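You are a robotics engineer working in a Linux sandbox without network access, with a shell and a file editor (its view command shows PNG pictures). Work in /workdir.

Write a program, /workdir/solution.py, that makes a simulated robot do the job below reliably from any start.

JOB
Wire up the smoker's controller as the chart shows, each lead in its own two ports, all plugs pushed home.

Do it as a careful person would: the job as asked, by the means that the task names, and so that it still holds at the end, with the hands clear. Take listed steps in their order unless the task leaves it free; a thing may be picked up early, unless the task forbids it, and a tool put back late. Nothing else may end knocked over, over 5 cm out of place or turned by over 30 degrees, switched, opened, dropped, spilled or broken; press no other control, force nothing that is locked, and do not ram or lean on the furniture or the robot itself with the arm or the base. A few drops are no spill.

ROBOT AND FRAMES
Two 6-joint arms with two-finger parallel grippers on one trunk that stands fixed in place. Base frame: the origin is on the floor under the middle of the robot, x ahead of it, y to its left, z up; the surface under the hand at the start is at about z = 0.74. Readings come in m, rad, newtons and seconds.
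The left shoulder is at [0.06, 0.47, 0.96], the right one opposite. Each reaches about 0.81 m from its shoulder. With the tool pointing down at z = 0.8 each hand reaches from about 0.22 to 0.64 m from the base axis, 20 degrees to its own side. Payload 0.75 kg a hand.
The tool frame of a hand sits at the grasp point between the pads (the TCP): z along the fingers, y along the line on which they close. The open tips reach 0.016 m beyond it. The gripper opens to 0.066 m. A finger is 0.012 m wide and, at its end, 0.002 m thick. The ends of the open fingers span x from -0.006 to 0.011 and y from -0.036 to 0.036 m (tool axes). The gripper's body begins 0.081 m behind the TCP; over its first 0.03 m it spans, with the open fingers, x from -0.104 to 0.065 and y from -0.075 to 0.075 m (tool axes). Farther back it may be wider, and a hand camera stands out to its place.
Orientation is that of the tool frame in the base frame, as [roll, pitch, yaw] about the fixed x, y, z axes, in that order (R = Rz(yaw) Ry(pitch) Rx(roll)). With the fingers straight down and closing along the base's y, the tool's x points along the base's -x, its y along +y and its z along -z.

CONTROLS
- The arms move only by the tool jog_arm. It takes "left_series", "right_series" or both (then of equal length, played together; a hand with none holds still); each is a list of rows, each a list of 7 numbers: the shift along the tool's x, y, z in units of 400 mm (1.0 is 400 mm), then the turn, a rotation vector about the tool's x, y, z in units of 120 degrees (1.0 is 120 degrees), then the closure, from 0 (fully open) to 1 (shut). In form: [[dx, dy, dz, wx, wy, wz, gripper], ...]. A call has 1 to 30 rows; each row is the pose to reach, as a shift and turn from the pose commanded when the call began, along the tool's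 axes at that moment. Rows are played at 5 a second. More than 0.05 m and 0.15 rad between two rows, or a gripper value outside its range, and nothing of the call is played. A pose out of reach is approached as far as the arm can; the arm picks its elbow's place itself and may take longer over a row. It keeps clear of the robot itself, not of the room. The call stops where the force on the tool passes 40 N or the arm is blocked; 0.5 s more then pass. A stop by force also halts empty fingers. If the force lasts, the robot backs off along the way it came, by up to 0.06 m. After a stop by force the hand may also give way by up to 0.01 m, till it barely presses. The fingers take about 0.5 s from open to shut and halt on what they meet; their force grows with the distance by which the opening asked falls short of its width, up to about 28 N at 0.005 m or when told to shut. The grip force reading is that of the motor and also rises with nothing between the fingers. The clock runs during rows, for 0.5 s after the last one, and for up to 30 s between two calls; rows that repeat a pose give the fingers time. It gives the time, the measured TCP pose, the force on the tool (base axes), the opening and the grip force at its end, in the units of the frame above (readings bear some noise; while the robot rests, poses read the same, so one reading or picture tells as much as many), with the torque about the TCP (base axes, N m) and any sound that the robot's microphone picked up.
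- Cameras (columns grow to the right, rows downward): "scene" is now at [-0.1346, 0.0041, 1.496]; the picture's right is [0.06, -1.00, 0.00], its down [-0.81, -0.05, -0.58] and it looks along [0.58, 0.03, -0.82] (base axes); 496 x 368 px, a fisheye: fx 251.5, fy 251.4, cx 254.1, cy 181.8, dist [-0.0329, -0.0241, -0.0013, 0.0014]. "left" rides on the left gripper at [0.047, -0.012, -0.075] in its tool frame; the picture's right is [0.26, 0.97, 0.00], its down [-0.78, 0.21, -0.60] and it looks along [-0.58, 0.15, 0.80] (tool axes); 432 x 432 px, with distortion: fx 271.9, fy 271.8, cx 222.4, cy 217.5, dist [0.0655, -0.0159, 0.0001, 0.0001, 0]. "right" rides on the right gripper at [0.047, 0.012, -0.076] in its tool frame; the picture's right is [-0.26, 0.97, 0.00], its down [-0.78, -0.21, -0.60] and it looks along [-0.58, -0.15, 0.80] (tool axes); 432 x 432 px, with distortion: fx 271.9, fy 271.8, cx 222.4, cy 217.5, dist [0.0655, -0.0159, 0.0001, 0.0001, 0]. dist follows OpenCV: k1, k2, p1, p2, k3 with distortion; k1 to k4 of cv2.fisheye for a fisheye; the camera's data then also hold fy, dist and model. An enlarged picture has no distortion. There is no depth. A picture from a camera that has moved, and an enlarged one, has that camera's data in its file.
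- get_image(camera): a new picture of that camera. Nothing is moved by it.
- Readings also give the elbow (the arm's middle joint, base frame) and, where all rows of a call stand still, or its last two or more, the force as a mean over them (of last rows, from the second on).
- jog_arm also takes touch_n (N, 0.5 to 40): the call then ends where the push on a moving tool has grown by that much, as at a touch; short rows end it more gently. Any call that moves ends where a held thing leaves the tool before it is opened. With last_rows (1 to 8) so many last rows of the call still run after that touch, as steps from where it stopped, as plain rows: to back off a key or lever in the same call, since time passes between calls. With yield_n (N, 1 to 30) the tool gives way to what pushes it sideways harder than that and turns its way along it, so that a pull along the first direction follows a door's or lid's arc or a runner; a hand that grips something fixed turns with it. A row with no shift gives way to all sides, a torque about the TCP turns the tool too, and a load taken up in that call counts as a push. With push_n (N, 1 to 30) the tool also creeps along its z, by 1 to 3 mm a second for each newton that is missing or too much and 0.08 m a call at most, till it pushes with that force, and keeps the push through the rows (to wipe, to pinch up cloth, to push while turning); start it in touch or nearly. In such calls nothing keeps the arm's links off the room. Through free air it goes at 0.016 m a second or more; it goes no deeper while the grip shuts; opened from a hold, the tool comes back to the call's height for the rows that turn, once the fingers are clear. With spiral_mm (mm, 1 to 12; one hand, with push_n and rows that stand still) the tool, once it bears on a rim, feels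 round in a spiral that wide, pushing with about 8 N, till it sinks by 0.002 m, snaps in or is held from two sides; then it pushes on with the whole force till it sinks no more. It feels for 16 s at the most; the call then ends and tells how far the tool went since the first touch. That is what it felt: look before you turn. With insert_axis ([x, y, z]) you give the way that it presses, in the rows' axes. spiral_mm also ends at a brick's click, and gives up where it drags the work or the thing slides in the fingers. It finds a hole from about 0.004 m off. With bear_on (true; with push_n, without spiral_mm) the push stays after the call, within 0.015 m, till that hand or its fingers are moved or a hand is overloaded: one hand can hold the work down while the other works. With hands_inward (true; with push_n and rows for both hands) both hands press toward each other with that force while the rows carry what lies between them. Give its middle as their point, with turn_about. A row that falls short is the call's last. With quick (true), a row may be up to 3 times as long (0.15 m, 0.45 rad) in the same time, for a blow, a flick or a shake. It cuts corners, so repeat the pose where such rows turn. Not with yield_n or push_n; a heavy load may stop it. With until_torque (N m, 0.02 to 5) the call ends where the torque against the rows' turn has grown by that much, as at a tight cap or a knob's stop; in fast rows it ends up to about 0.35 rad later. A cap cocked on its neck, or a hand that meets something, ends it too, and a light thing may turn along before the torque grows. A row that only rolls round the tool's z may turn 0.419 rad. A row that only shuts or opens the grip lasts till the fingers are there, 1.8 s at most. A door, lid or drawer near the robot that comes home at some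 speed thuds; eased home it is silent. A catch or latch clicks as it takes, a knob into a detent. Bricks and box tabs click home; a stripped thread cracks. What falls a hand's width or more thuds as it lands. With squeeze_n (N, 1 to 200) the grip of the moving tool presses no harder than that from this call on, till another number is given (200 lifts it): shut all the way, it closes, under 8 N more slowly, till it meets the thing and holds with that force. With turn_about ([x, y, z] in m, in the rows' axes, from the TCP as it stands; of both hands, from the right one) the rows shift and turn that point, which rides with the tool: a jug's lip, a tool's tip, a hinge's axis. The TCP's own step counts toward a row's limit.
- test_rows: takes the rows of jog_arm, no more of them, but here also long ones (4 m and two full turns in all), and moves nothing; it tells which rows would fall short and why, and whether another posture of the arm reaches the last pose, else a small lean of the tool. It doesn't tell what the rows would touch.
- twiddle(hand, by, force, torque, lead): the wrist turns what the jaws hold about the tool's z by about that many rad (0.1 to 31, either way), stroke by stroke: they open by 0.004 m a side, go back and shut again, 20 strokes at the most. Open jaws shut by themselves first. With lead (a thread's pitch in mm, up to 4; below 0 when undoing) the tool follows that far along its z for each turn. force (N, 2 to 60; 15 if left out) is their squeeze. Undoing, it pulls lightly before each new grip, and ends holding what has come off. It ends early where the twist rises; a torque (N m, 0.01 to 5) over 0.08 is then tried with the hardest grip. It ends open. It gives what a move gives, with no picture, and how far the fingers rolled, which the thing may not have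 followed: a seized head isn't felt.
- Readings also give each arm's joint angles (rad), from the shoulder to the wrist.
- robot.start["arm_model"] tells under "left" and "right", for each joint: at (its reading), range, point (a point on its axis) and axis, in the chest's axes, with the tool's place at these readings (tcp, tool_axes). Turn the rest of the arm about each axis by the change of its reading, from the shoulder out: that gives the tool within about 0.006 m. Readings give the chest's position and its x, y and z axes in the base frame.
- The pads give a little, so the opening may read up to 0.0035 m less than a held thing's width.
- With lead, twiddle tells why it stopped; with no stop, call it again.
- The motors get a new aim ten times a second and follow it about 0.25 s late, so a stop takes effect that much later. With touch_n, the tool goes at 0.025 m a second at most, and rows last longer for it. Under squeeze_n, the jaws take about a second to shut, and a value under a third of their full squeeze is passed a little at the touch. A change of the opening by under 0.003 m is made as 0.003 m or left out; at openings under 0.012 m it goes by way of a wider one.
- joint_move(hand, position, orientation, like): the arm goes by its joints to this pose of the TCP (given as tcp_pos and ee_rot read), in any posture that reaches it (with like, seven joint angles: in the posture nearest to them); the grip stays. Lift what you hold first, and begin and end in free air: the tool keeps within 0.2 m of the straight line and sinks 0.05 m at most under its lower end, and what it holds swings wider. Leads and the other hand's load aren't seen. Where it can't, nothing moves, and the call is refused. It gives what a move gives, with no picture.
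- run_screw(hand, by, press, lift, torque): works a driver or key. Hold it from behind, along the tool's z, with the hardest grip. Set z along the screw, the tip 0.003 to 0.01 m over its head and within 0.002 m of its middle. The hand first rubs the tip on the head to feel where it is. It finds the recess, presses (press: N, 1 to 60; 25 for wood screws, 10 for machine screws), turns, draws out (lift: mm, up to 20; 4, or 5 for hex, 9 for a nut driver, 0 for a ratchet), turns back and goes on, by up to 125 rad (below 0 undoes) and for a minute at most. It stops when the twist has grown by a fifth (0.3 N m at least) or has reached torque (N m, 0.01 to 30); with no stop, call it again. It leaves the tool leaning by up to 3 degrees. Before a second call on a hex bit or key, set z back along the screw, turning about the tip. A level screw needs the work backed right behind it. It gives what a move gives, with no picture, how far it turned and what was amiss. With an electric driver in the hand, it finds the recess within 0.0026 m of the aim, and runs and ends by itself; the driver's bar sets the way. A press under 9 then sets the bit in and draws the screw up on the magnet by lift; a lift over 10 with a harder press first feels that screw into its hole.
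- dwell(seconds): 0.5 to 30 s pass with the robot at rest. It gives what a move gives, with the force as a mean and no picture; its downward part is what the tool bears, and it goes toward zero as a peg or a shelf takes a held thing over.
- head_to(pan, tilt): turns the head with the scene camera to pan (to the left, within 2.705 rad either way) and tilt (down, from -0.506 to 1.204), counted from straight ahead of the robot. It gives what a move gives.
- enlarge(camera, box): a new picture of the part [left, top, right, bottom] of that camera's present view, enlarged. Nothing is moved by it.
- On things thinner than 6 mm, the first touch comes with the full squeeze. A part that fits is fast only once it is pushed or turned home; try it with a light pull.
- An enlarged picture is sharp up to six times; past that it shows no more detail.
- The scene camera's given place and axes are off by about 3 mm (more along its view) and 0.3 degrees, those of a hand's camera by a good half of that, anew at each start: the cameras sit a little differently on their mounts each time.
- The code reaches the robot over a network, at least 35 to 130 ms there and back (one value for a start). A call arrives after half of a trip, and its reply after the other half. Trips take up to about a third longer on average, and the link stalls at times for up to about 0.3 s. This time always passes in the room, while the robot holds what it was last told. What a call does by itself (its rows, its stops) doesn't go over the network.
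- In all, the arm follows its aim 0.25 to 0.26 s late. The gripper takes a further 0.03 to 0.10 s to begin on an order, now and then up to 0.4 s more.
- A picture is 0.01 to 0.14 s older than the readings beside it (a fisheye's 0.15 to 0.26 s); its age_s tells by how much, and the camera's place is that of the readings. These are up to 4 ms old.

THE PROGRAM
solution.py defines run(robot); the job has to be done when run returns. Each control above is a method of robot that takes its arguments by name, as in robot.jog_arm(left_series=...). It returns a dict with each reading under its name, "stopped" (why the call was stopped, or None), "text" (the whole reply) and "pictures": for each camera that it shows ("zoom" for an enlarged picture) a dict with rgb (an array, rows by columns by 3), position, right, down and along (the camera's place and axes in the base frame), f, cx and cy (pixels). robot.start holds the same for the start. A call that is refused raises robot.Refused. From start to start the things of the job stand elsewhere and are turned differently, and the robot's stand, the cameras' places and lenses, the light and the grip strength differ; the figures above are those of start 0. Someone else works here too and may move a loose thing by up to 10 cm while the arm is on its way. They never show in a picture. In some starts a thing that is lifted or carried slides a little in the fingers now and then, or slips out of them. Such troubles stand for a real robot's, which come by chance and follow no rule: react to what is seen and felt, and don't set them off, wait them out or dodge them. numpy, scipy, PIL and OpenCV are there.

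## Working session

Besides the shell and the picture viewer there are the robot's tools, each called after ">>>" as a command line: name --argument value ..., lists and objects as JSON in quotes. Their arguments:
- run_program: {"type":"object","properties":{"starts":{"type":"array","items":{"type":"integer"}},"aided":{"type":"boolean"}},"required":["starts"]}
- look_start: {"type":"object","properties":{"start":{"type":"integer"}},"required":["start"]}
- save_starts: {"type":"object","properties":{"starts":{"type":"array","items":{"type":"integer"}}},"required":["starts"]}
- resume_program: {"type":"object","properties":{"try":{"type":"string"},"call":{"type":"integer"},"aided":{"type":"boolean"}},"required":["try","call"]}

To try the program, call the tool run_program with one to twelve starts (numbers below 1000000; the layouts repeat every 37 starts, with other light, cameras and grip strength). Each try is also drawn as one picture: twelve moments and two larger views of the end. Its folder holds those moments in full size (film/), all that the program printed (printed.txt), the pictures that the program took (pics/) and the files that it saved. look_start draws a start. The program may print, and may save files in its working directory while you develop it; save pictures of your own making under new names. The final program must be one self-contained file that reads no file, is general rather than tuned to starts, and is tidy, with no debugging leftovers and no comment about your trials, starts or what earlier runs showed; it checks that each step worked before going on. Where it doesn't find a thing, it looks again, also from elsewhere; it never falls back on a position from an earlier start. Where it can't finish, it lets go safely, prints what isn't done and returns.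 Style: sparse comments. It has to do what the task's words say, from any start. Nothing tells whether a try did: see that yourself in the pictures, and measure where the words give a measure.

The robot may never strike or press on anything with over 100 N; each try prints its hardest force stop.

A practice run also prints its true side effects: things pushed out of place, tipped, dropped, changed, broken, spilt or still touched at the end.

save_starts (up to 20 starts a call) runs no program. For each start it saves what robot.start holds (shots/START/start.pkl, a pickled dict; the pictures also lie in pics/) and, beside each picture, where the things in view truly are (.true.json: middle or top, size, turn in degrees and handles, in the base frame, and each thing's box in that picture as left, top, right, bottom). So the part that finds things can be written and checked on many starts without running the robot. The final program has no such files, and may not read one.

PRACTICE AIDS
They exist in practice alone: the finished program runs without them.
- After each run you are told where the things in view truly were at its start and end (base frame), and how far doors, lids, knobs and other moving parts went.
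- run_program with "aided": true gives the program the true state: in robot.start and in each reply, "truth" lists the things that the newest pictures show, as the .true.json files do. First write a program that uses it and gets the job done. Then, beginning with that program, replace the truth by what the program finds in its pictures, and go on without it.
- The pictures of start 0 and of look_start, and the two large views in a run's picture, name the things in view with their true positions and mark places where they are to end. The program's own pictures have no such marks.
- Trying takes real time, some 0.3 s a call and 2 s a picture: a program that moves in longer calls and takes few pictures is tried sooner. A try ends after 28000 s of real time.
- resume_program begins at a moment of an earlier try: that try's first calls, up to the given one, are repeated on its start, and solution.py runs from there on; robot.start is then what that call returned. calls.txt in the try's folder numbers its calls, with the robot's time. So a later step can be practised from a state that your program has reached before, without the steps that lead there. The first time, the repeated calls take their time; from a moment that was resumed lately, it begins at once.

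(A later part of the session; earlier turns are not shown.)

```bash
cd /workdir && wc -l src/*.py && cat src/09_job.py
```

```text
   155 src/01_geom.py
    94 src/02_view.py
    86 src/03_board.py
   121 src/04_locate.py
   174 src/05_plugs.py
    60 src/06_chart.py
   196 src/07_arm.py
   389 src/08_plan.py
   772 src/09_job.py
  2047 total

# The job

VIEWS = ((15, 38, True, 0.22), (55, 30, True, 0.2), (-15, 35, True, 0.21), (-40, 8, False, 0.2),
         (-30, 28, False, 0.19), (10, 15, False, 0.19), (-85, 35, True, 0.205))
AHEAD = 0.028  # a plug waits this far in front of its port
APPROACHES = (0.018, 0.026, 0.0)  # and comes down this far in front of it, in turn
TRAILING = ((0.22, 0.285, 0.1), (0.09, 0.225, 0.6), (0, 0.135, 1))  # way back, height and wrist's turn as a lead is laid out
RINGS = np.array([[0.00364, 0.0026], [0.00355, 0.002554]])  # radii of wide and narrow ports, on a box and on the controller
GIVE = -0.0005  # how far below the lid a pin that rests on it is read to be
TOUCH = 9.5  # the upward force that tells of the fingertips on the table
NARROWEST = 0.0115  # the least opening that a held plug reads
PROUD = (0.0015, 0.0009)  # seen this far above home, a plug in a box or in the controller is pressed again
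ENTERED = 0.0062  # the gap under a plug whose pin is in
HOME = (0.0009, 0.0017)  # and the most that is seen under one that is home, before and after it was heard to snap
TOE = np.array([0.007, 0, 0.016])  # the fingertips' lower corner, in tool axes


class Job:
    def __init__(self, robot):
        self.robot, self.mishaps = robot, (Trouble, robot.Refused, ValueError, cv2.error)
        self.arms = {hand: Arm(robot, hand) for hand in SIDE}
        self.board = self.room = self.wiring = None
        self.loose, self.strands, self.covered, self.urgency = {}, {}, {}, {}
        self.failures, self.shifts, self.raked, self.sought, self.trail, self.sighted = [], [], [], [], [], []
        self.doubted, self.seatings, self.heights, self.pressed = set(), [0] * len(PORTS), {}, []

    def park(self, arm):
        goal = arm.solve(placed(leaning(0, 0, False), np.zeros(3), [0.3, 0.54 * SIDE[arm.hand], 1.04]))
        if np.abs(goal - arm.q).max() > 0.1:
            self.room.travel(arm, goal) if self.room else arm.follow([goal])

    def scene(self, pts=None, pad=0):
        if pts is None:
            view = self.wide = View(self.robot.get_image(camera='scene')['pictures']['scene'])
            self.white = white_point(view.rgb)
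        else:
            view = View(self.robot.enlarge(camera='scene', box=self.wide.box(pts, pad))['pictures']['zoom'])
        view.white = self.white
        if self.board:
            view.T = view.given @ self.board.camera_error
        return view

    def turn_head(self, pan, tilt):
        self.robot.head_to(pan=pan, tilt=tilt)
        self.robot.dwell(seconds=0.5)
        return self.scene()

    def find_board(self):
        for arm in self.arms.values():
            self.park(arm)
        for pan, tilt in ((0, 0.85), (0.15, 0.75), (-0.15, 0.95), (0, 0.65)):
            fit, T = spot_board(self.turn_head(pan, tilt))
            if fit > 0.5:
                try:
                    self.board = Board(T, [self.scene(apply(T, [0.03, y, BOX_TOP]), 44) for y in (0.235, 0, -0.235)])
                except Trouble:
                    continue
                self.wide.T = self.wide.given @ self.board.camera_error
                self.room = Room(self.board)
                return
        raise Trouble('the board was not found')

    def read_wiring(self):
        for pan, tilt in ((0, 0.85), (0, 0.5), (-0.4, 0.65), (0.4, 0.65)):
            self.turn_head(pan, tilt)
            for y in (0, -0.25, 0.25):
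                wide = self.scene(apply(self.board.T, [[0.25, y - 0.33, 0.87], [0.25, y + 0.33, 0.87]]))
                rows = stripes(wide, self.board)
                if len(rows) >= 3:
                    ends = np.array([uv for _, uv in rows])
                    ends += (ends[:, 1:] - ends[:, :1]) * [[-0.25], [0.75]]
                    self.wiring = read_chart(self.scene(wide.eye + wide.rays(ends), 8), self.board)
                if self.wiring:
                    for box, port in self.wiring.values():
                        self.board.pins[port] = self.board.pins[box]
                    return self.turn_head(0, 0.85)
        raise Trouble('the chart could not be read')

    def viewpoint(self, arm, azimuth, tilt, camera_up, distance):
        side = SIDE[arm.hand]
        eye = inv(arm.T) @ arm.camera(arm.q)
        point = apply(eye, unit(arm.lens.sights(arm.lens.size * [0.52, 0.3])) * distance)
        for y in np.arange(0.1, 0.3, 0.02):
            target = apply(self.board.T, [0.02, y * side, BOX_TOP])
            T = placed(leaning(rad(azimuth) * side, rad(tilt), camera_up), point, target)
            q = arm.solve(T, 0.15)
            if q is not None and q[2] > 0.6 and min(self.room.clearance(arm.hand, T, SPAN)) > (0.03 if arm.sightings else 0.05):
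                return q
        return None

    def calibrate(self, arm):
        for spec in VIEWS:
            q = self.viewpoint(arm, *spec)
            if q is None:
                continue
            self.room.travel(arm, q, 0.03 if len(arm.sightings) > 1 else 0.05)
            arm.play([], hold=1)
            view = arm.look()
            if len(arm.sightings) < 2:
                rough_place(view, self.board)
            covariance = locate(view, self.board, (0.02, 0.08), (0.016, 0.006, 0.002), 0.7)
            if covariance is not None:
                arm.learn(view, covariance)
        if len(arm.sightings) < 4:
            raise Trouble(f'the {arm.hand} camera does not find the board')
        say(arm.hand, len(arm.sightings), np.round(np.degrees(arm.fix[:6]), 2), np.round(arm.fix[6:] * 1000, 1))
        self.park(arm)

    def rested(self, view, plug):
        """Raise a plug along the line of sight to whatever it lies on."""
        for known in self.sighted[::-1]:
            near = norm(view.behind(known.centre, LYING) - plug.centre) < 0.018
            if known.colour == plug.colour and near and (known.axis @ plug.axis > 0.8 or plug.fit < 0.7):
                return known
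        for block in [UNIT, *BOXES, BASE]:
            centre = view.behind(plug.centre, block[4] + RADIUS)
            if within(self.board.local(centre), block):
                return Plug(plug.colour, centre, plug.axis, plug.fit - 0.1)
        if within(self.board.local(plug.centre - plug.axis * BODY / 2), BASE):
            return Plug(plug.colour, view.behind(plug.centre, LYING + 0.008), plug.axis - UP * 0.4, plug.fit - 0.1)
        return plug

    def overview(self):
        front, middle = self.board.T[:2, 3]
        return [self.scene([front - 0.09, middle + y, LYING] + STAR * [0.18, 0.21, 0], 2) for y in (0.4, 0, -0.4)]

    def survey(self, views):
        """Find the loose plugs and the cables on the table."""
        cells = grid(0.17, self.board.T[0, 3] + 0.13, -0.85, 0.85, 0.001, LYING)
        local = self.board.local(cells)
        img = mosaic(views, cells)[0] / views[0].white
        img[within(local, (0.075, 1, -0.39, 0.39)) | ~within(local, TABLETOP)] = 0
        masks = {colour: lead_mask(img, colour) for colour in COLOURS}
        for colour, mask in masks.items():
            standing = [views[0].behind(self.board.ports[i] + UP * BODY / 2, LYING) for i in self.wiring[colour] if i in self.room.seated]
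            self.loose[colour] = [self.rested(views[0], p) for p in spot_plugs(mask, cells, colour)
                                  if all(norm(p.centre - s) > 0.025 for s in standing)][:3]
            self.strands[colour] = views[0].behind(cells[(mask > 0.5) & ~within(local, (-0.03, 1, -0.36, 0.36))][::3], CABLE)
            self.covered[colour] = crossings_under(masks, colour)
        say('survey', *[f'{c[:3]}{self.covered[c]}:' + ','.join(f'{p.centre[0]:.3f}/{p.centre[1]:.3f}/{np.degrees(bearing(p.axis)):.0f}/{p.fit:.2f}' for p in self.loose[c]) for c in COLOURS if self.loose[c]])

    def brink(self, pts):
        """How far points lie from the table's front edge."""
        return self.board.local(pts)[..., 0] - TABLETOP[0]

    def search(self, colours):
        """Look over the table with the hands' cameras till a move with one of these leads is found."""
        for arm in self.arms.values():
            arm.fingers(SPAN)
            for x, y in product((-0.2, -0.05), (0.55, 0.3, 0.05)):
                point = apply(arm.mount, [0, 0, 0.3])
                target = [self.board.T[0, 3] + x, y * SIDE[arm.hand], TABLE]
                poses = [arm.solve(placed(leaning(rad(azimuth) * SIDE[arm.hand], rad(tilt), False), point, target), 0.1)
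                         for tilt in (-30, -15, 0) for azimuth in (0, -40, 40)]
                if free := [q for q in poses if q is not None and self.room.margins(arm, q, SPAN).min() > 0.04]:
                    self.room.travel(arm, free[0])
                    known = dict(self.strands)
                    self.survey([arm.look()])
                    self.strands = {colour: np.vstack([pts, self.strands[colour]]) for colour, pts in known.items()}
                    self.loose = {colour: self.loose[colour] for colour in colours}
                    if move := self.choose(False):
                        self.park(arm)
                        return move
            self.park(arm)
        return None

    def sight(self, arm, plug, spread):
        """The plug as the hand's camera sees it, if it still is within the spread of where it was."""
        view = arm.look(plug.centre + spread * STAR, 6)
        found, pin = [], self.board.pins[self.wiring[plug.colour][0]]
        for z in np.unique(np.maximum(plug.centre[2] + np.array([-0.02, 0, 0.02, 0.04]), min(plug.centre[2], LYING))):
            middle = view.behind(plug.centre, z)
            cells = grid(-spread, spread, -spread, spread, 0.001, 0) + middle
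            img = view.sample(cells, blur(view.rgb, 0.0004 * view.f / norm(middle - view.eye)))[0] / view.white
            found += spot_plugs(lead_mask(img, plug.colour), cells, plug.colour)
        fits = [] if plug.fit < 1 else [fit_plug(view, plug, lambda p: resting(p, pin))]
        if found:
            guess = max(found, key=lambda p: p.fit - 3 * norm((p.centre - plug.centre)[:2]) + 0.1 * p.axis @ plug.axis)
            propped = Plug(plug.colour, view.behind(guess.centre, guess.centre[2] + 0.006), guess.axis - UP * 0.4)
            fits += [fit_plug(view, start, lambda p: resting(p, pin)) for start in (guess, propped)]
        seen = max(fits, key=lambda p: p.fit - 0.08 * abs(p.axis[2]) + 0.1 * p.axis @ plug.axis, default=None)
        if seen is None or seen.fit < 0.4:
            raise Trouble(f'the {plug.colour} plug is not in plain view where it was')
        say(' sight', len(found), seen.fit, seen.centre, seen.axis)
        return Plug(plug.colour, seen.centre, seen.axis, 1.0)

    def in_hand(self, arm, held):
        """The held plug, in tool axes, as the hand's camera sees it now."""
        if arm.width < 0.004:
            raise Trouble(f'the {held.colour} plug has slipped out')
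        view = arm.look(held.moved(arm.T).rims(), 26)
        tool = arm.tool(view.q)

        def fitted(centre, axis):
            def pinched(p):
                p = p.moved(inv(tool))
                return np.r_[(p.centre - held.centre) / 0.006, (p.axis - axis) / [0.2, 0.05, 0.2]]

            return fit_plug(view, Plug(held.colour, centre, axis).moved(tool), pinched, among_leads=among_leads).moved(inv(tool))

        def likely(p):
            return p.fit - 0.6 * norm(p.axis - held.axis) - 12 * norm(p.centre - held.centre)

        for among_leads in (False, True):
            fits = []
            for slide, turn in ((0, 0), (0.005, 0), (-0.005, 0), (0, 0.3), (0, -0.3), (0.01, 0), (-0.01, 0)):
                fits.append(fitted(held.centre + held.axis * slide, ry(turn) @ held.axis))
                if fits[-1].fit > 0.55 and norm(fits[-1].centre - held.centre - held.axis * slide) < 0.002:
                    break
            seen = max(fits, key=likely)
            # a lean toward the camera has nearly the outline of the same lean away from it
            line = unit((seen.centre - apply(inv(tool), view.eye)) * [1, 0, 1])
            seen = max(seen, fitted(seen.centre, seen.axis - 2 * line * (seen.axis @ line)), key=likely)
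            if seen.fit > 0.5 or norm(seen.centre - held.centre) < 0.002:
                break
        say(' in hand', len(fits), seen.fit, seen.centre * 1000, np.degrees(np.arcsin(seen.axis[1:])), arm.width)
        if seen.fit < 0.25:
            raise Trouble(f'the {held.colour} plug is not seen in the fingers')
        return seen

    def carry(self, arm, path, step=0.03):
        self.trail += [arm.q] + list(path[:-1])
        arm.follow(path, step)

    def grasp(self, grip):
        arm, plug, planner = grip.arm, grip.plug, Planner(self)
        self.room.travel(arm, arm.reach(lifted(grip_pose(plug, grip.tilt, grip.yaw, grip.flip, grip.roll), 0.08)))
        arm.fingers(0.04)
        for spread, height in ((0.06, 0.03), (0.036, 0.011), (0.03, 0)):
            self.sighted = [known for known in self.sighted if known is not plug]
            plug = self.sight(arm, plug, spread)
            self.sighted.append(plug)
            if height > 0.02:
                planned, grip = grip, planner.grip(arm, plug, grip.tilt, grip.flip, spare=0.001, rolls=side_leans(grip.tilt))
                if grip.cost > planned.cost + 4:
                    raise Trouble(f'the {plug.colour} plug lies otherwise than it seemed')
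                arm.closure = 1 - grip.opening / SPAN
            goal = grip_pose(plug, grip.tilt, grip.yaw, grip.flip, grip.roll)
            if planner.crowding(arm, lifted(goal, 0.002), grip.opening - 0.003, -0.002) >= NEVER:
                raise Trouble(f'the {plug.colour} plug has moved')
            if not height:
                arm.settle(lifted(goal, 0.01), 0.002, 2)
            arm.line(lifted(goal, height), 0.02 if height else 0.005)
        if arm.borne < TOUCH:
            arm.settle(goal, 0.0015, 1)
        if arm.borne > TOUCH:
            arm.line(shifted(arm.T, UP * 0.0012), free=False)
        say(' down', np.degrees([grip.tilt, grip.yaw, grip.roll]), grip.opening, twist(goal, arm.T)[:3] * 1000, arm.reply[arm.hand + '_force'])
        self.sighted = [known for known in self.sighted if known.colour != plug.colour]
        self.pinch(arm, plug.colour, grip.opening)
        self.carry(arm, arm.slide([np.clip(self.board.T[0, 3] - 0.15 - plug.centre[0], -0.015, 0.015), 0, 0.05]), 0.02)
        return self.in_hand(arm, gripped(plug.colour, grip.tilt, grip.flip))

    def pinch(self, arm, colour, opening):
        arm.fingers(0, 4)
        if not NARROWEST < arm.width < 0.0144:
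            arm.fingers(opening)
            raise Trouble(f'the fingers did not shut on the {colour} plug alone')

    def rake(self, grip):
        arm, tip, way = grip.arm, grip.plug.centre, grip.plug.axis
        T = rake_pose(tip, way, grip.yaw)
        self.raked.append(tip)
< truncated lines 275-498 >
...m, held)
            above = upright(held, azimuth, mouth + aim + UP * (pin + 0.003))
            arm.line(above)
            if norm((tip() - aim)[:2]) > 0.0012:
                arm.line(above)
            arm.line(shifted(above, -UP * 0.006), 0.003, free=False)
            say(' dab', aim[:2] * 1000, tip() * 1000)
            if norm((tip() - aim)[:2]) < 0.0022 or tip()[2] < -0.003:
                if self.push(arm, held, azimuth, mouth + aim, (7, 11, 15)):
                    return held, mouth, True
                if entered():
                    held = self.in_hand(arm, held)
                if entered():
                    spot = mouth + tip() * [0.5, 0.5, 0]
                    arm.line(upright(held, azimuth, spot + UP * (pin + tip()[2])), free=False)
                    snapped = self.push(arm, held, azimuth, spot, (12, 16, 20, 24))
                    held = held if snapped else self.in_hand(arm, held)
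                    if snapped or entered() and (stalled or tip()[2] < 0.004 - pin):
                        return held, mouth, snapped
                    stalled = True
                elif tip()[2] > -0.0035:
                    touches.append(tip()[2])
            untried *= 1 - 0.8 * np.exp(-(norm((spots - 0.6 * tip() - 0.4 * aim)[..., :2], axis=2) / 0.0014) ** 4)
            arm.line(shifted(arm.T, UP * (0.006 - min(tip()[2], 0))), free=False)
        raise Trouble(f'the {held.colour} plug does not enter its port')

    def comb(self, arm, held, azimuth, foot):
        """Slide the open fingers along the lid past a standing plug, to draw a cable from under it."""
        def toe_at(ahead, height):
            return placed(upright(held, azimuth, foot), TOE, foot + heading(azimuth) * ahead + UP * height)

        far = next((x for x in (0.014, 0.011) if self.room.clearance(arm.hand, toe_at(x, 0.004), RELEASE)[1] > 0.001), 0.008)
        arm.line(toe_at(-0.01, 0.01))
        arm.line(toe_at(-0.008, 0.004))
        arm.line(toe_at(-0.007, -0.001), 0.005, free=False)
        lid = apply(arm.T, TOE)[2] - foot[2] - 0.001
        for ahead, height in ((0.002, lid), (far, lid), (far, 0.014), (0, 0.014)):
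            arm.line(toe_at(ahead, height), 0.005, free=False)
            say('  comb', ahead, height, twist(toe_at(ahead, height), arm.T)[:3] * 1000, arm.reply[arm.hand + '_force'], arm.heard)
            arm.look(foot + 0.03 * STAR + UP * 0.01, 10)  # dev

    def insert(self, arm, held, port, azimuth):
        held = self.in_hand(arm, held)
        goal, azimuth = self.hover(arm, held, port, azimuth)
        if np.abs(goal - arm.q).max() > 0.1:
            self.carry(arm, arm.sweep(arm.q, held.centre, [], goal), 0.015)
        self.trail.append(arm.q)
        held, mouth, snapped = self.enter(arm, held, port, azimuth)
        self.trail, self.room.seated[port] = [], held.colour
        self.doubted.add(port)
        self.seatings[port] += 1
        self.heights.pop(port, None)
        plug = held.moved(arm.T)
        arm.fingers(RELEASE)
        plug = self.standing(arm, plug, mouth)
        for _ in range(2):
            if plug.face[2] - mouth[2] > HOME[snapped]:
                held, foot = gripped(held.colour, np.arcsin(held.axis[2])), plug.face * [1, 1, 0] + UP * mouth[2]
                self.comb(arm, held, azimuth, foot)
                plug = self.standing(arm, plug, mouth)
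                arm.settle(upright(held, azimuth, plug.face), 0.0012, 2)
                self.pinch(arm, held.colour, RELEASE)
                snapped |= self.push(arm, held, azimuth, foot, (11, 15, 19))
                arm.fingers(RELEASE)
                plug = self.standing(arm, plug, mouth)
        say(' seated', snapped, (plug.face - mouth) * 1000, plug.axis)
        if plug.face[2] - mouth[2] <= HOME[snapped]:
            self.doubted.discard(port)

    def put_back(self, arm):
        """Lay whatever is still held where it came from, by the way it came."""
        trail, self.trail = self.trail, []
        if trail and arm.closure > 0.9 and arm.width > 0.004:
            arm.relax()
            arm.follow(arm.slide(UP * 0.025), 0.015, free=False)
            arm.follow(trail[np.abs(np.array(trail) - arm.q).sum(1).argmin()::-1], 0.022)

    def withdraw(self, arm):
        """Let go and take the hand out of the way; where it catches on a lead, go back and leave another way."""
        with suppress(Trouble):
            self.put_back(arm)
        if arm.closure > 0.9:
            arm.fingers(RELEASE)
        start, back = arm.q, -arm.T[:3, 2]
        for attempt in (0, 2, 3, 4):
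            try:
                if attempt:
                    arm.follow([start], 0.015, free=False)
                if arm.T[2, 3] < 0.9:
                    ways = [back * 0.11, back * 0.07, UP * 0.06, back * [0.09, 0.09, 0], back * 0.03]
                    paths = [arm.slide(way) for way in ways[attempt:] + ways[:attempt]]
                    free = [path for path in paths if self.room.passable(arm, [arm.q] + path, arm.width, 0.004)]
                    arm.follow(free[0] if free else arm.slide(UP * 0.06), 0.02)
                return self.park(arm)
            except Trouble as trouble:
                print(f'Leaving another way: {trouble}.')
        raise Trouble(f'the {arm.hand} hand does not get clear')

    def setbacks(self, arm, plug, tilt, yaw):
        """What doubt about this plug, and earlier failures with it, add to the cost of a grip."""
        cost = 2 * ramp(plug.fit, 0.8, 0.55) if plug.fit else 0
        for grip in (move.grip for move in self.failures):
            if grip.plug.colour == plug.colour and norm(grip.plug.centre - plug.centre) < 0.012:
                cost += 1 + 2 * (grip.arm is arm and grip.tilt == tilt) + (grip.arm is arm and grip.yaw == yaw)
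        return cost

    def refusals(self, arm, tilt, port):
        return sum(0.7 + 0.7 * (move.grip.tilt == tilt) for move in self.failures if move.grip.arm is arm and move.port == port)

    def rank(self):
        """How much harder each lead would get by waiting till all others are in."""
        for colour in self.wiring:
            costs = []
            for others in ({}, {i: c for c in self.wiring if c != colour for i in self.wiring[c]}):
                self.room.seated = others
                planner = Planner(self)
                costs.append(min(planner.fresh(arm, colour) for arm in self.arms.values()))
            self.urgency[colour] = min(costs[1] - costs[0], 8)
        self.room.seated = {}

    def open_ports(self, colour):
        return [i for i in self.wiring[colour] if i not in self.room.seated]

    def crossings(self, colour):
        """How much this lead, once in, would lie in the way of open ports; a taut one cannot give way, a slack one sags."""
        box, own = PORTS[list(self.wiring[colour]), 1]
        under = [(i, y) for i, y in enumerate(PORTS[:, 1]) if (y - box) * (y - own) < 0 and i not in self.room.seated]
        return sum(0.3 if i < 6 else 3 if abs(box - own) > 0.25 else 6 if abs(y - own) > 0.09 else 1 for i, y in under)

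    def entanglement(self, colour):
        """The cost of lifting a lead from under others; they get dragged, which is worst at the table's edge."""
        if not self.covered[colour] or not len(self.strands[colour]):
            return 0
        gaps = [np.sort(self.brink(pts))[SPECK] for other, pts in self.strands.items()
                if other != colour and len(self.open_ports(other)) == 2 and len(pts) > SPECK
                and cdist(pts, self.strands[colour]).min() < 0.008]
        return 2.5 * min(self.covered[colour], 2) + 12 * np.clip((0.13 - min(gaps, default=1)) / 0.09, 0, 1)

    def choose(self, undo=True):
        planner, moves = Planner(self), []
        for port in self.doubted if undo else ():
            if self.seatings[port] < 6 and (move := Planner(self).retake(port, len(self.open_ports(self.room.seated[port])) == 1)):
                return move
        for colour, plugs in self.loose.items():
            ports = self.open_ports(colour)
            move = planner.next_step(plugs, ports) if ports else None
            if len(ports) == 1:
                if undo and price(move) > 12:
                    move = Planner(self).retake(sum(self.wiring[colour]) - ports[0], True) or move
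                moves.append(move and move._replace(cost=move.cost - 9))
            elif move:
                extra = self.entanglement(colour) + self.crossings(colour) - self.urgency[colour]
                moves.append(move._replace(cost=move.cost + extra))
        say('options', *[f'{m.grip.plug.colour[:3]}:{m.cost:.1f}' for m in moves if m])
        return cheapest(moves)

    def next_move(self):
        """Leads that the head cannot see may lie at the table's edge, so they are sought before another is begun."""
        self.survey(self.overview())
        move = self.choose()
        unseen = [colour for colour, plugs in self.loose.items()
                  if self.open_ports(colour) and self.sought.count(colour) < 2 and all(plug.fit < 0.7 for plug in plugs)]
        if move and unseen and len(self.room.seated) % 2 == 0 and not self.doubted:
            self.sought += unseen
            say('seeking', *unseen)
            return self.search(unseen) or move
        return move or self.search(COLOURS) or Planner(self).rake()

    def perform(self, move):
        arm, seated = move.grip.arm, move.grip.plug.axis[2] < -0.99
        say('MOVE', self.robot.n, arm.hand, move.grip.plug.colour, move.grip.plug.centre[:2], 'port', move.port, np.degrees([move.grip.tilt, move.grip.yaw, move.azimuth or 0, (move.lay or np.pi) - np.pi]), move.grip.flip, 'UNPLUG' * int(seated) + 'ROLL' * bool(move.grip.roll))
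        if not move.grip.opening:
            return self.rake(move.grip)
        held = self.unplug(move.grip) if seated else self.grasp(move.grip)
        weak = norm(np.cross(held.centre - PINCH, held.axis)) > 0.0065 or abs(held.axis[1]) > 0.11
        if weak and len(self.open_ports(held.colour)) == 2:
            raise Trouble(f'the {held.colour} plug is held by the very tips')
        if weak or move.port is None:
            self.set_down(arm, held, move.grip.flip)
        elif move.lay is not None:
            self.insert(arm, held, move.port, self.lay_over(arm, held, move.port, move.azimuth, move.lay))
        else:
            self.insert(arm, held, move.port, move.azimuth if seated else self.bring_over(arm, held, move.port, move.azimuth))

    def in_port(self, view, colour, port):
        """How well a plug is seen to stand in a port, by its outline or at least its colour, and how far above home."""
        place = self.board.ports[port] + UP * BODY / 2

        def erect(p):
            return np.r_[(p.centre - place) / [0.0001, 0.001, 0.01], p.axis[:2] / 0.02]

        fits = [fit_plug(view, Plug(colour, place + UP * z, -UP), erect, (0.002, 0.001, 0.0005)) for z in (0, 0.004, 0.008)]
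        seen = next(p for p in fits if p.fit > max(other.fit for other in fits) - 0.06)
        shown = view.sample(place + grid(-0.004, 0.004, -0.004, 0.004, 0.001, 0), view.masks[colour])[0]
        return max(seen.fit, shown.mean() / 2), seen.centre[2] - place[2]

    def inspect(self):
        """Look which plugs stand in their ports, and how deep; more strictly after a jerk."""
        upset = any(arm.upset for arm in self.arms.values())
        for arm in self.arms.values():
            arm.upset = False
        report = []  # dev
        for y in (0.235, 0, -0.235):
            view = self.scene(apply(self.board.T, [0, y, BOX_TOP + 0.02]), 40)
            for colour, i in ((c, i) for c, ports in self.wiring.items() for i in ports if abs(PORTS[i, 1] - y) < 0.12):
                fit, height = self.in_port(view, colour, i)
                report += [f'{i}:{fit:.2f}/{height * 1000:.1f}'] * bool(i in self.room.seated or fit > 0.2)  # dev
                if i not in self.room.seated:
                    if fit > 0.55:
                        self.room.seated[i] = colour
                        self.doubted.add(i)
                elif fit < 0.2:
                    print(f'The {colour} plug has come out of its port.')
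                    del self.room.seated[i]
                    self.doubted.discard(i)
                elif fit > 0.55:
                    before = self.heights.setdefault(i, [])
                    usual = max(np.median(before or 0.0005), -0.0004)
                    if height > usual + (0.0012 if upset else 0.002 if fit > 0.65 else 0.003):
                        self.doubted.add(i)
                    before.append(height)
        say('inspect', *report)

    def last_touch(self):
        """The move that presses on the plug that stands the most proud, if any does."""
        for port in sorted(self.heights, key=lambda i: -self.heights[i][-1]):
            if self.heights[port][-1] > PROUD[port >= 6] and self.pressed.count(port) < 2:
                self.pressed.append(port)
                if move := Planner(self).retake(port, False):
                    return move
        return None

    def wire(self):
        for _ in range(48):
            mark(self)
            self.inspect()
            done = len(self.room.seated) == len(PORTS) and not self.doubted
            move = self.last_touch() if done else self.next_move()
            if move is None and done:
                return
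            if move is None:
                raise Trouble('no way was found to take what is left')
            try:
                (self.press_again if done else self.perform)(move)
            except self.mishaps as trouble:
                print(f'Trying again: {trouble}.')
                self.failures.append(move)
            self.withdraw(move.grip.arm)
        raise Trouble('too many tries failed')

    def prepare(self):
        self.find_board()
        self.read_wiring()
        for arm in self.arms.values():
            self.calibrate(arm)
        self.rank()
        say(self.board.T[:2, 3], self.wiring, self.board.pins[:6], np.array(list(self.urgency.values())))

    def let_go(self):
        for arm in self.arms.values():
            with suppress(*self.mishaps):
                if self.room:
                    self.withdraw(arm)
            with suppress(*self.mishaps):
                arm.fingers(max(arm.width, RELEASE))

    def report(self):
        if not self.wiring:
            return print('Not done: no lead is plugged in.')
        for colour, ports in self.wiring.items():
            for port in ports:
                if port not in self.room.seated or port in self.doubted:
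                    print(f"Not done: the {colour} plug is not home in {'the controller' if port >= 6 else 'its box'}.")


def run(robot):
    job = Job(robot)
    try:
        job.prepare()
        job.wire()
        print('All six leads are plugged in as the chart shows.')
    except job.mishaps as trouble:
        print(f'Stopping: {trouble}.')
        job.let_go()
        job.report()
```

```bash
cd /workdir && ls runs/047_start203 | head; cut -c1-260 runs/047_start203/printed.txt | sed -n '1,400p' | grep -n -i -E "yel" | head -80
```

```text
calls.txt
film
film.png
log.pkl
pics
printed.txt
solution.py
state_1014.pkl
state_1062.pkl
state_1087.pkl
3:[0.5081 0.0583] {'orange': [1, 6], 'red': [0, 7], 'yellow': [3, 8], 'purple': [2, 9], 'blue': [5, 10], 'green': [4, 11]} [0.01 0.01 0.01 0.014 0.014 0.01 ] [0.   0.   0.4653 0.   0.   0.  ]
6:survey red0:0.395/0.358/102/0.91,0.468/0.033/-78/0.90 yel1:0.463/0.435/78/0.84 gre1:0.324/0.110/90/0.94,0.304/-0.224/-96/0.93 blu0:0.301/0.034/108/0.94,0.365/-0.295/-84/0.93 pur0:0.286/0.389/84/0.95,0.264/0.055/-96/0.95
7:options red:5.2 yel:25.5 gre:13.4 blu:4.2 pur:8.9
9:survey yel0:0.457/0.431/78/0.88
11:survey red1:0.392/0.353/102/0.95 yel1:0.460/0.432/78/0.92 pur0:0.282/0.381/90/0.86
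13:survey red0:0.468/0.030/-78/0.92 ora0:0.411/-0.036/96/0.80 yel0:0.403/0.101/-102/0.93 gre1:0.323/0.106/90/0.94 blu0:0.301/0.030/108/0.93 pur0:0.264/0.050/-96/0.92
22:survey red0:0.395/0.358/102/0.91,0.469/0.034/-78/0.90 yel2:0.463/0.435/78/0.84 gre1:0.324/0.110/90/0.94,0.304/-0.224/-96/0.93 blu0:0.301/0.034/108/0.94,0.365/-0.294/-78/0.93 pur0:0.286/0.389/84/0.95,0.264/0.055/-96/0.95
26:survey red0:0.395/0.358/102/0.91,0.469/0.034/-78/0.90 yel2:0.463/0.435/78/0.84 gre1:0.324/0.110/90/0.94,0.304/-0.224/-96/0.93 blu0:0.301/0.034/108/0.94,0.365/-0.295/-84/0.93 pur0:0.286/0.389/84/0.95,0.264/0.055/-96/0.95
27:options red:5.2 yel:34.4 gre:13.3 blu:4.2 pur:10.2
29:survey yel0:0.454/0.431/78/0.90
31:survey red1:0.392/0.354/102/0.95 yel1:0.460/0.431/78/0.93 pur0:0.282/0.380/90/0.84
33:survey red0:0.470/0.029/-78/0.92 yel0:0.403/0.101/-102/0.94 gre1:0.323/0.106/90/0.93 blu0:0.301/0.029/108/0.93 pur0:0.264/0.051/-96/0.91
39:survey red0:0.470/0.031/-78/0.95 ora1:0.329/0.209/114/0.83 yel0:0.403/0.100/-102/0.62 gre1:0.323/0.107/90/0.91 blu0:0.301/0.031/108/0.89
62:survey red0:0.395/0.358/102/0.90,0.470/0.033/-78/0.90 ora0:0.545/0.488/168/0.87 yel1:0.463/0.435/78/0.83 gre1:0.324/0.110/90/0.94,0.304/-0.224/-96/0.93 blu0:0.301/0.034/108/0.94,0.365/-0.295/-84/0.93 pur0:0.286/0.389/84/0.95,0.264/0.055/-96/0.95
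63:options ora:-5.0 red:5.0 yel:25.5 gre:13.2 blu:4.2 pur:8.9
73:survey red1:0.394/0.359/102/0.90,0.470/0.033/-78/0.90 yel1:0.463/0.436/78/0.85 gre1:0.324/0.110/90/0.94,0.304/-0.224/-96/0.93 blu0:0.301/0.034/108/0.94,0.365/-0.295/-84/0.93 pur0:0.286/0.389/84/0.95,0.264/0.055/-96/0.95
74:options ora:-1.8 red:7.5 yel:26.9 gre:13.2 blu:4.2 pur:8.9
95:survey red0:0.395/0.359/102/0.90,0.470/0.033/-78/0.90 ora2:0.390/0.473/114/0.81 yel2:0.463/0.436/78/0.84 gre1:0.324/0.110/90/0.94,0.304/-0.224/-96/0.93 blu0:0.301/0.034/108/0.94,0.365/-0.295/-84/0.93 pur0:0.286/0.389/84/0.95,0.264/0.055/-96/0.95
96:options ora:-8.5 red:5.6 yel:28.0 gre:13.2 blu:4.2 pur:8.9
116:survey red0:0.395/0.359/102/0.90,0.470/0.033/-78/0.90 yel1:0.463/0.436/78/0.83 gre1:0.324/0.110/90/0.94,0.304/-0.224/-96/0.93 blu0:0.301/0.034/108/0.94,0.365/-0.295/-84/0.93 pur0:0.286/0.389/84/0.95,0.264/0.055/-96/0.95
117:options red:2.0 yel:25.5 gre:13.2 blu:4.2 pur:2.9
137:survey red0:0.515/0.560/132/0.76 yel0:0.463/0.438/78/0.84 gre1:0.324/0.110/90/0.94,0.304/-0.224/-96/0.93 blu0:0.301/0.034/108/0.94,0.365/-0.295/-84/0.93 pur0:0.286/0.389/84/0.95,0.264/0.055/-96/0.95
138:options red:-7.6 yel:23.2 gre:13.3 blu:4.2 pur:2.9
157:survey yel0:0.463/0.438/78/0.84 gre1:0.324/0.110/90/0.94,0.304/-0.224/-96/0.93 blu0:0.301/0.034/108/0.93,0.365/-0.295/-84/0.93 pur0:0.286/0.389/84/0.95,0.264/0.055/-96/0.95
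158:options yel:23.2 gre:13.2 blu:4.2 pur:1.9
198:survey yel1:0.466/0.437/84/0.81 gre1:0.324/0.110/90/0.94,0.304/-0.224/-96/0.93 blu0:0.301/0.034/108/0.93,0.365/-0.295/-84/0.93 pur1:0.334/0.319/162/0.95
239:survey yel1:0.465/0.424/90/0.59 gre1:0.324/0.110/90/0.94,0.304/-0.224/-96/0.93 blu0:0.301/0.034/108/0.94,0.365/-0.295/-84/0.93 pur1:0.323/0.318/168/0.95
261:survey yel1:0.465/0.429/90/0.73 gre1:0.324/0.110/90/0.94,0.304/-0.224/-96/0.93 blu0:0.301/0.034/108/0.93,0.365/-0.295/-84/0.93 pur1:0.317/0.318/174/0.94
305:survey yel1:0.465/0.423/84/0.62 gre1:0.324/0.110/90/0.94,0.304/-0.224/-96/0.93 blu0:0.301/0.034/108/0.94,0.365/-0.295/-84/0.93 pur1:0.284/0.281/180/0.93
306:options yel:21.0 gre:13.3 blu:4.2 pur:-8.9
325:survey yel0:0.465/0.423/84/0.63 gre1:0.324/0.110/90/0.94,0.304/-0.224/-96/0.93 blu0:0.301/0.034/108/0.94,0.365/-0.295/-84/0.93
326:options yel:16.3 gre:13.2 blu:4.2
327:seeking yellow
328:survey yel0:0.459/0.425/90/0.90
329:options yel:13.2
330:MOVE 678 left yellow [0.4591 0.425 ] port 8 [ 40. -15.  0. -60.] 1 
336:Trying again: the yellow plug is held by the very tips.
339:survey yel0:0.470/0.422/84/0.64 gre1:0.324/0.110/90/0.94,0.304/-0.224/-96/0.93 blu0:0.301/0.034/108/0.93,0.365/-0.295/-84/0.93
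340:options yel:18.4 gre:13.2 blu:4.2
341:seeking yellow
342:survey yel0:0.464/0.424/84/0.87
343:options yel:17.3
344:MOVE 708 left yellow [0.4641 0.424 ] port None [20. 30. 0. 0.] -1 
349:Trying again: the fingers did not shut on the yellow plug alone.
352:survey yel0:0.474/0.429/78/0.76 gre1:0.324/0.110/90/0.94,0.304/-0.224/-96/0.93 blu0:0.301/0.034/108/0.93,0.365/-0.295/-84/0.93
353:options yel:16.7 gre:13.2 blu:4.2
373:survey yel0:0.474/0.429/78/0.77 gre0:0.324/0.108/90/0.95,0.305/-0.225/-96/0.93 blu0:0.382/-0.364/-174/0.95
374:options yel:16.7 gre:0.9 blu:-8.9
393:survey yel0:0.474/0.429/78/0.76 gre0:0.324/0.108/90/0.95,0.305/-0.225/-96/0.93
394:options yel:15.8 gre:0.9
```

```bash
cd /workdir && sed -n 275,500p src/09_job.py
```

```text
        arm, azimuth, held = grip.arm, grip.yaw, gripped(grip.plug.colour, grip.tilt)
        plug, T = grip.plug, upright(held, azimuth, grip.plug.face)
        self.room.travel(arm, arm.reach(shifted(T, -T[:3, 2] * 0.06)), 0.012)
        arm.fingers(RELEASE + 0.004)
        for back in (0.035, 0.018, 0):
            plug = self.standing(arm, plug, grip.plug.face - UP * 0.001)
            goal = shifted(upright(held, azimuth, plug.face), -T[:3, 2] * back)
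            arm.line(goal, 0.01)
        arm.settle(goal, 0.0015, 1)
        self.pinch(arm, plug.colour, RELEASE)
        return held

    def press_again(self, move):
        """Push home a plug that its neighbours' leads have drawn up a little."""
        say('PRESS', self.robot.n, move.port)
        arm, held = move.grip.arm, self.take_seated(move.grip)
        self.push(arm, held, move.azimuth, held.moved(arm.T).face - UP * 0.002, (11, 15, 19))
        arm.fingers(RELEASE)
        self.standing(arm, move.grip.plug, move.grip.plug.face)  # dev

    def unplug(self, grip):
        arm, held = grip.arm, self.take_seated(grip)
        port = int(norm(self.board.ports - grip.plug.face, axis=1).argmin())
        self.doubted.add(port)
        start = arm.T
        for force in (8, 11, 14, 17, 20, 24):
            with suppress(Trouble):  # the jerk as it comes out may end the call
                arm.press(shifted(start, UP * (max(arm.T[2, 3] - start[2, 3], 0) + 0.002)), held.centre, UP * force)
            say(' pull', force, twist(start, arm.T)[:3] * 1000, arm.reply[arm.hand + '_force'], arm.width, arm.heard)
            if out := 'pop' in arm.heard or arm.T[2, 3] > start[2, 3] + 0.009:
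                break
        arm.relax()
        if not out or arm.width < NARROWEST:
            raise Trouble(f'the {held.colour} plug does not come out in the fingers')
        arm.line(shifted(start, UP * 0.03), 0.008, free=False)
        del self.room.seated[port]
        self.doubted.discard(port)
        arm.line(shifted(start, [-AHEAD, 0, 0.042]))
        self.trail = [arm.slide([-0.05, 0, -0.035])[-1], arm.slide([-0.05, 0, 0])[-1]]
        return self.in_hand(arm, held)

    def standing(self, arm, plug, mouth):
        """A seated plug as the hand's camera sees it; its mirror image in the lid is ruled out by the mouth's height."""
        view = arm.look(plug.rims(), 30)

        def erect(p):
            return np.r_[(p.centre - plug.centre) / 0.008, p.axis[:2] / 0.03, max(mouth[2] - 0.0007 - p.face[2], 0) / 0.0001]

        middle, aside = mouth + UP * BODY / 2, view.T[:3, 0] * 0.005
        starts = [plug.centre, middle, middle + UP * 0.004, middle + UP * 0.009, middle + aside, middle - aside]
        seen = max((fit_plug(view, Plug(plug.colour, start, -UP), erect) for start in starts), key=lambda p: p.fit)
        say(' stands', seen.fit, (seen.face - mouth) * 1000)
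        if seen.fit < 0.3 or norm((seen.face - mouth)[:2]) > 0.01:
            raise Trouble(f'the {plug.colour} plug is not seen in its port')
        return seen

    def hover(self, arm, held, port, azimuth):
        """The joints that hold the plug in front of its port, at the azimuth that suits the actual grip."""
        planner = Planner(self)
        cost, azimuth = min((planner.stance(arm, held, port, az) + 6 * (az - azimuth) ** 2, az) for az in rad(np.arange(-60, 61, 5)))
        if cost >= NEVER or held.axis[2] < 0.35 and port >= 6:  # the camera would see the dark lid edge-on
            raise Trouble(f'the {held.colour} plug sits badly in the fingers')
        return arm.reach(upright(held, azimuth, self.board.ports[port] + [-AHEAD, 0, 0.042])), azimuth

    def hoist(self, arm, held):
        """Where to raise a plug so that its lead leaves the table."""
        plug = held.moved(arm.T)
        top, front = plug.centre - plug.axis * 0.05, self.board.T[0, 3]
        return np.array([max(np.clip(top[0], front - 0.17, front - 0.12), 0.3), top[1], TABLE + 0.34])

    def lay_over(self, arm, held, port, azimuth, lay):
        """Lift the lead clear, then lower it so that its free plug comes to lie out from the port."""
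        goal, azimuth = self.hover(arm, held, port, azimuth)
        base, out = self.board.ports[port] * [1, 1, 0] + UP * TABLE, heading(lay)
        closing = upright(held, azimuth, np.zeros(3))[:3, 1]
        side = np.sign(closing @ out)

        def raised(toward, lean, swing, reach):
            return arm.solve(dangling(held, azimuth, swing, toward, lean, (base + out * reach) * [1, 1, 0] + UP * ALOFT))

        def hangs_free(path):
            down = np.array([-arm.tool(q)[2, :3] for q in path])
            behind, aside = down @ np.cross(held.axis, [0, -1, 0]), down[:, 1] * side
            return not np.any((behind > 0.12) & (aside < 0.3 * behind))

        for reach, swing, via, lean in product((0.17, 0.15, 0.13), SWINGS, (None, 45, 0), LEANS):
            high = first = raised(out, lean, swing, reach)
            if via is not None:
                first = raised(unit(heading(azimuth) + closing * side * np.tan(rad(via))), lean, swing, reach)
            if high is None or first is None:
                continue
            path = arm.sweep(arm.q, held.centre, [(self.hoist(arm, held), 0.5)], first)
            path += [] if via is None else arm.sweep(first, held.centre, [], high)
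            route = [(base + out * 0.9 * reach + UP * 0.24, 0.1), (base + out * 0.55 * reach + UP * 0.16, 0.7)]
            descent = arm.sweep(high, held.centre, route, goal)
            if hangs_free(path + descent) and self.room.passable(arm, [arm.q] + path + descent, arm.width, 0.008):
                say(' lay', via, round(np.degrees(lean)), round(np.degrees(swing)), reach, len(path), len(descent))
                self.carry(arm, path)
                self.carry(arm, descent, 0.018)
                return azimuth
        raise Trouble(f'no way was found to carry the {held.colour} lead')

    def in_front(self, point):
        return apply(self.board.T, np.minimum(self.board.local(point), [-0.1, 9, 9]))

    def bring_over(self, arm, held, port, azimuth):
        """Carry a plug whose other end is in, within the length of its lead."""
        goal, azimuth = self.hover(arm, held, port, azimuth)
        anchor = self.board.ports[sum(self.wiring[held.colour]) - port] + UP * BODY / 2
        longest = max(norm(held.moved(arm.tool(goal)).centre - anchor), 0.25)

        def tethered(point):
            return anchor + (point - anchor) * min(1, longest / norm(point - anchor))

        here = held.moved(arm.T).centre
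        near = tethered(self.board.ports[port] + UP * 0.06 - heading(azimuth / 2) * 0.07)
        for height, share in ((0.13, 0.5), (0.16, 0.5), (0.13, 0.2), (0.16, 0.85), (0.2, 0.3), (0.2, 0.7)):
            turning = tethered(self.in_front((0.8 * here + 0.2 * near) * [1, 1, 0] + UP * (TABLE + height)))
            path = arm.sweep(arm.q, held.centre, [(turning, share), (near, 1)], goal)
            if (max(norm(held.moved(arm.tool(q)).centre - anchor) for q in path) < max(longest, norm(here - anchor)) + 0.008
                    and self.room.passable(arm, [arm.q] + path, arm.width, 0.008)):
                say(' bring', height, share, len(path))
                self.carry(arm, path, 0.022)
                return azimuth
        raise Trouble(f'no way was found to carry the {held.colour} plug')

    def lower(self, arm, held, T, paths):
        """Carry a plug to a pose on the table by the first of these paths that is free."""
        for path in paths:
            if self.room.passable(arm, [arm.q] + path, arm.width, 0.008):
                self.carry(arm, path, 0.022)
                return arm.line(shifted(T, UP * 0.001), 0.01)
        raise Trouble(f'no way was found to move the {held.colour} plug')

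    def set_down(self, arm, held, flip):
        """Lay a plug where it can be taken well; a loose lead is lifted clear, and let go only well on the table."""
        cost, T = Planner(self).resting_place(arm, held, flip)
        if cost >= NEVER:
            raise Trouble(f'no place was found for the {held.colour} plug')
        plug, here, goal = held.moved(T), held.moved(arm.T).centre, arm.reach(shifted(T, UP * 0.04))
        say(' set down', cost, plug.centre, plug.axis)
        if len(self.open_ports(held.colour)) == 1:
            middle = self.in_front((here + plug.centre) * [0.5, 0.5, 0] + UP * max(here[2], LYING + 0.05))
            self.lower(arm, held, T, (arm.sweep(arm.q, held.centre, [(middle + UP * lift, share)], goal)
                                      for lift in (0, 0.04, 0.08) for share in (0.5, 0.1, 0.9)))
        else:
            high, stretch = trailing(arm, held, T)
            route = [(plug.centre - plug.axis * back * stretch + UP * height, share) for back, height, share in TRAILING]
            descent = arm.sweep(high, held.centre, route, goal)
            for _ in range(3):
                self.lower(arm, held, T, (arm.sweep(arm.q, held.centre, [(self.hoist(arm, held), share)], high) + descent
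                                          for share in (0.5, 0.1, 0.9)))
                self.trail = []
                self.survey(self.overview())
                say(' brink', stretch, np.sort(self.brink(self.strands[held.colour]))[SPECK:SPECK + 1])
                if np.sum(self.brink(self.strands[held.colour]) < 0.065) < SPECK:
                    break
        arm.fingers(0.03)
        self.shifts.append(plug)

    def see_mouth(self, arm, port, mouth, reach):
        """The port's place as this arm, in its present posture, has to aim at it, and the weight of that sighting."""
        view = arm.look(mouth + (reach + 0.006) * STAR, 12)
        fit, seen = find_ring(view, mouth, RINGS[int(port >= 6), int(self.board.pins[port] > 0.012)], port >= 6, reach)
        say(' ring', fit, (seen - self.board.ports[port]) * 1000)
        return [(seen, fit ** 8)] if fit > 0.55 and norm(seen - mouth) < 1.5 * reach else []

    def push(self, arm, held, azimuth, mouth, forces):
        """Push ever harder while the pin sinks; tells whether the plug snapped home."""
        heard, spot, pin = '', mouth, self.board.pins[self.wiring[held.colour][0]]
        face = held.moved(arm.T).face - mouth
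        for force in forces:
            arm.press(upright(held, azimuth, spot + UP * max(face[2] - 0.002, 0)), held.centre, -UP * force)
            heard += arm.heard
            before, face = face, held.moved(arm.T).face - mouth
            say('  push', force, face * 1000, arm.reply[arm.hand + '_force'], arm.heard)
            entering = face[2] < (pin - 0.001 if force < 8 else max(ENTERED, before[2] - 0.0012))
            propped = force > 15 and before[2] - 0.0008 < face[2] < 0.003
            if 'snap' in heard or propped or not entering or face[2] < -0.003 or norm(face[:2]) > 0.004:
                break
            spot = mouth + face * [1, 1, 0]
        arm.relax()
        return 'snap' in heard + arm.heard

    def enter(self, arm, held, port, azimuth):
        """Come in low, under other leads, and dab the pin on the likeliest spots till it goes in."""
        pin, mouth, seen, stalled = self.board.pins[port], self.board.ports[port], [], False

        def look(reach):
            seen.extend(self.see_mouth(arm, port, mouth, reach))
            return np.average([place for place, _ in seen[-3:]], 0, [weight for _, weight in seen[-3:]]) if seen else mouth

        def tip():
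            plug = held.moved(arm.T)
            return plug.face + plug.axis * pin - mouth

        def entered():
            return tip()[2] < ENTERED - pin and norm(tip()[:2]) < 0.006

        for aside in (0, 0.015, -0.015):
            if not seen:
                arm.settle(upright(held, azimuth, mouth + [-AHEAD, aside, 0.042]), 0.01, 1)
                mouth = look(0.012)
        ahead = APPROACHES[self.seatings[port] % len(APPROACHES)]
        arm.follow([arm.reach(upright(held, azimuth, mouth + [-ahead, 0, z])) for z in (0.042, pin + 0.007)], 0.02)
        spots = grid(-0.005, 0.005, -0.005, 0.005, 0.0005, 0)
        untried, touches = np.ones(spots.shape[:2]), []
        for dab in range(14):
            # a lid that is met lower than it looked also lies farther along the line of sight
            likely = heading(azimuth) * np.clip(-1.3 * (np.median(touches or GIVE) - GIVE), -0.003, 0.003)
            aim = spots.reshape(-1, 3)[blur(untried / (1 + (norm(spots - likely, axis=2) / 0.0015) ** 2) ** 2, 2).argmax()]
            arm.settle(upright(held, azimuth, mouth + aim + UP * (pin + 0.007)), 0.003, 1)
            if dab % 2 == 0:
                mouth, held = look(0.008), self.in_hand(arm, held)
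            above = upright(held, azimuth, mouth + aim + UP * (pin + 0.003))
            arm.line(above)
            if norm((tip() - aim)[:2]) > 0.0012:
                arm.line(above)
            arm.line(shifted(above, -UP * 0.006), 0.003, free=False)
            say(' dab', aim[:2] * 1000, tip() * 1000)
            if norm((tip() - aim)[:2]) < 0.0022 or tip()[2] < -0.003:
                if self.push(arm, held, azimuth, mouth + aim, (7, 11, 15)):
                    return held, mouth, True
                if entered():
                    held = self.in_hand(arm, held)
                if entered():
```

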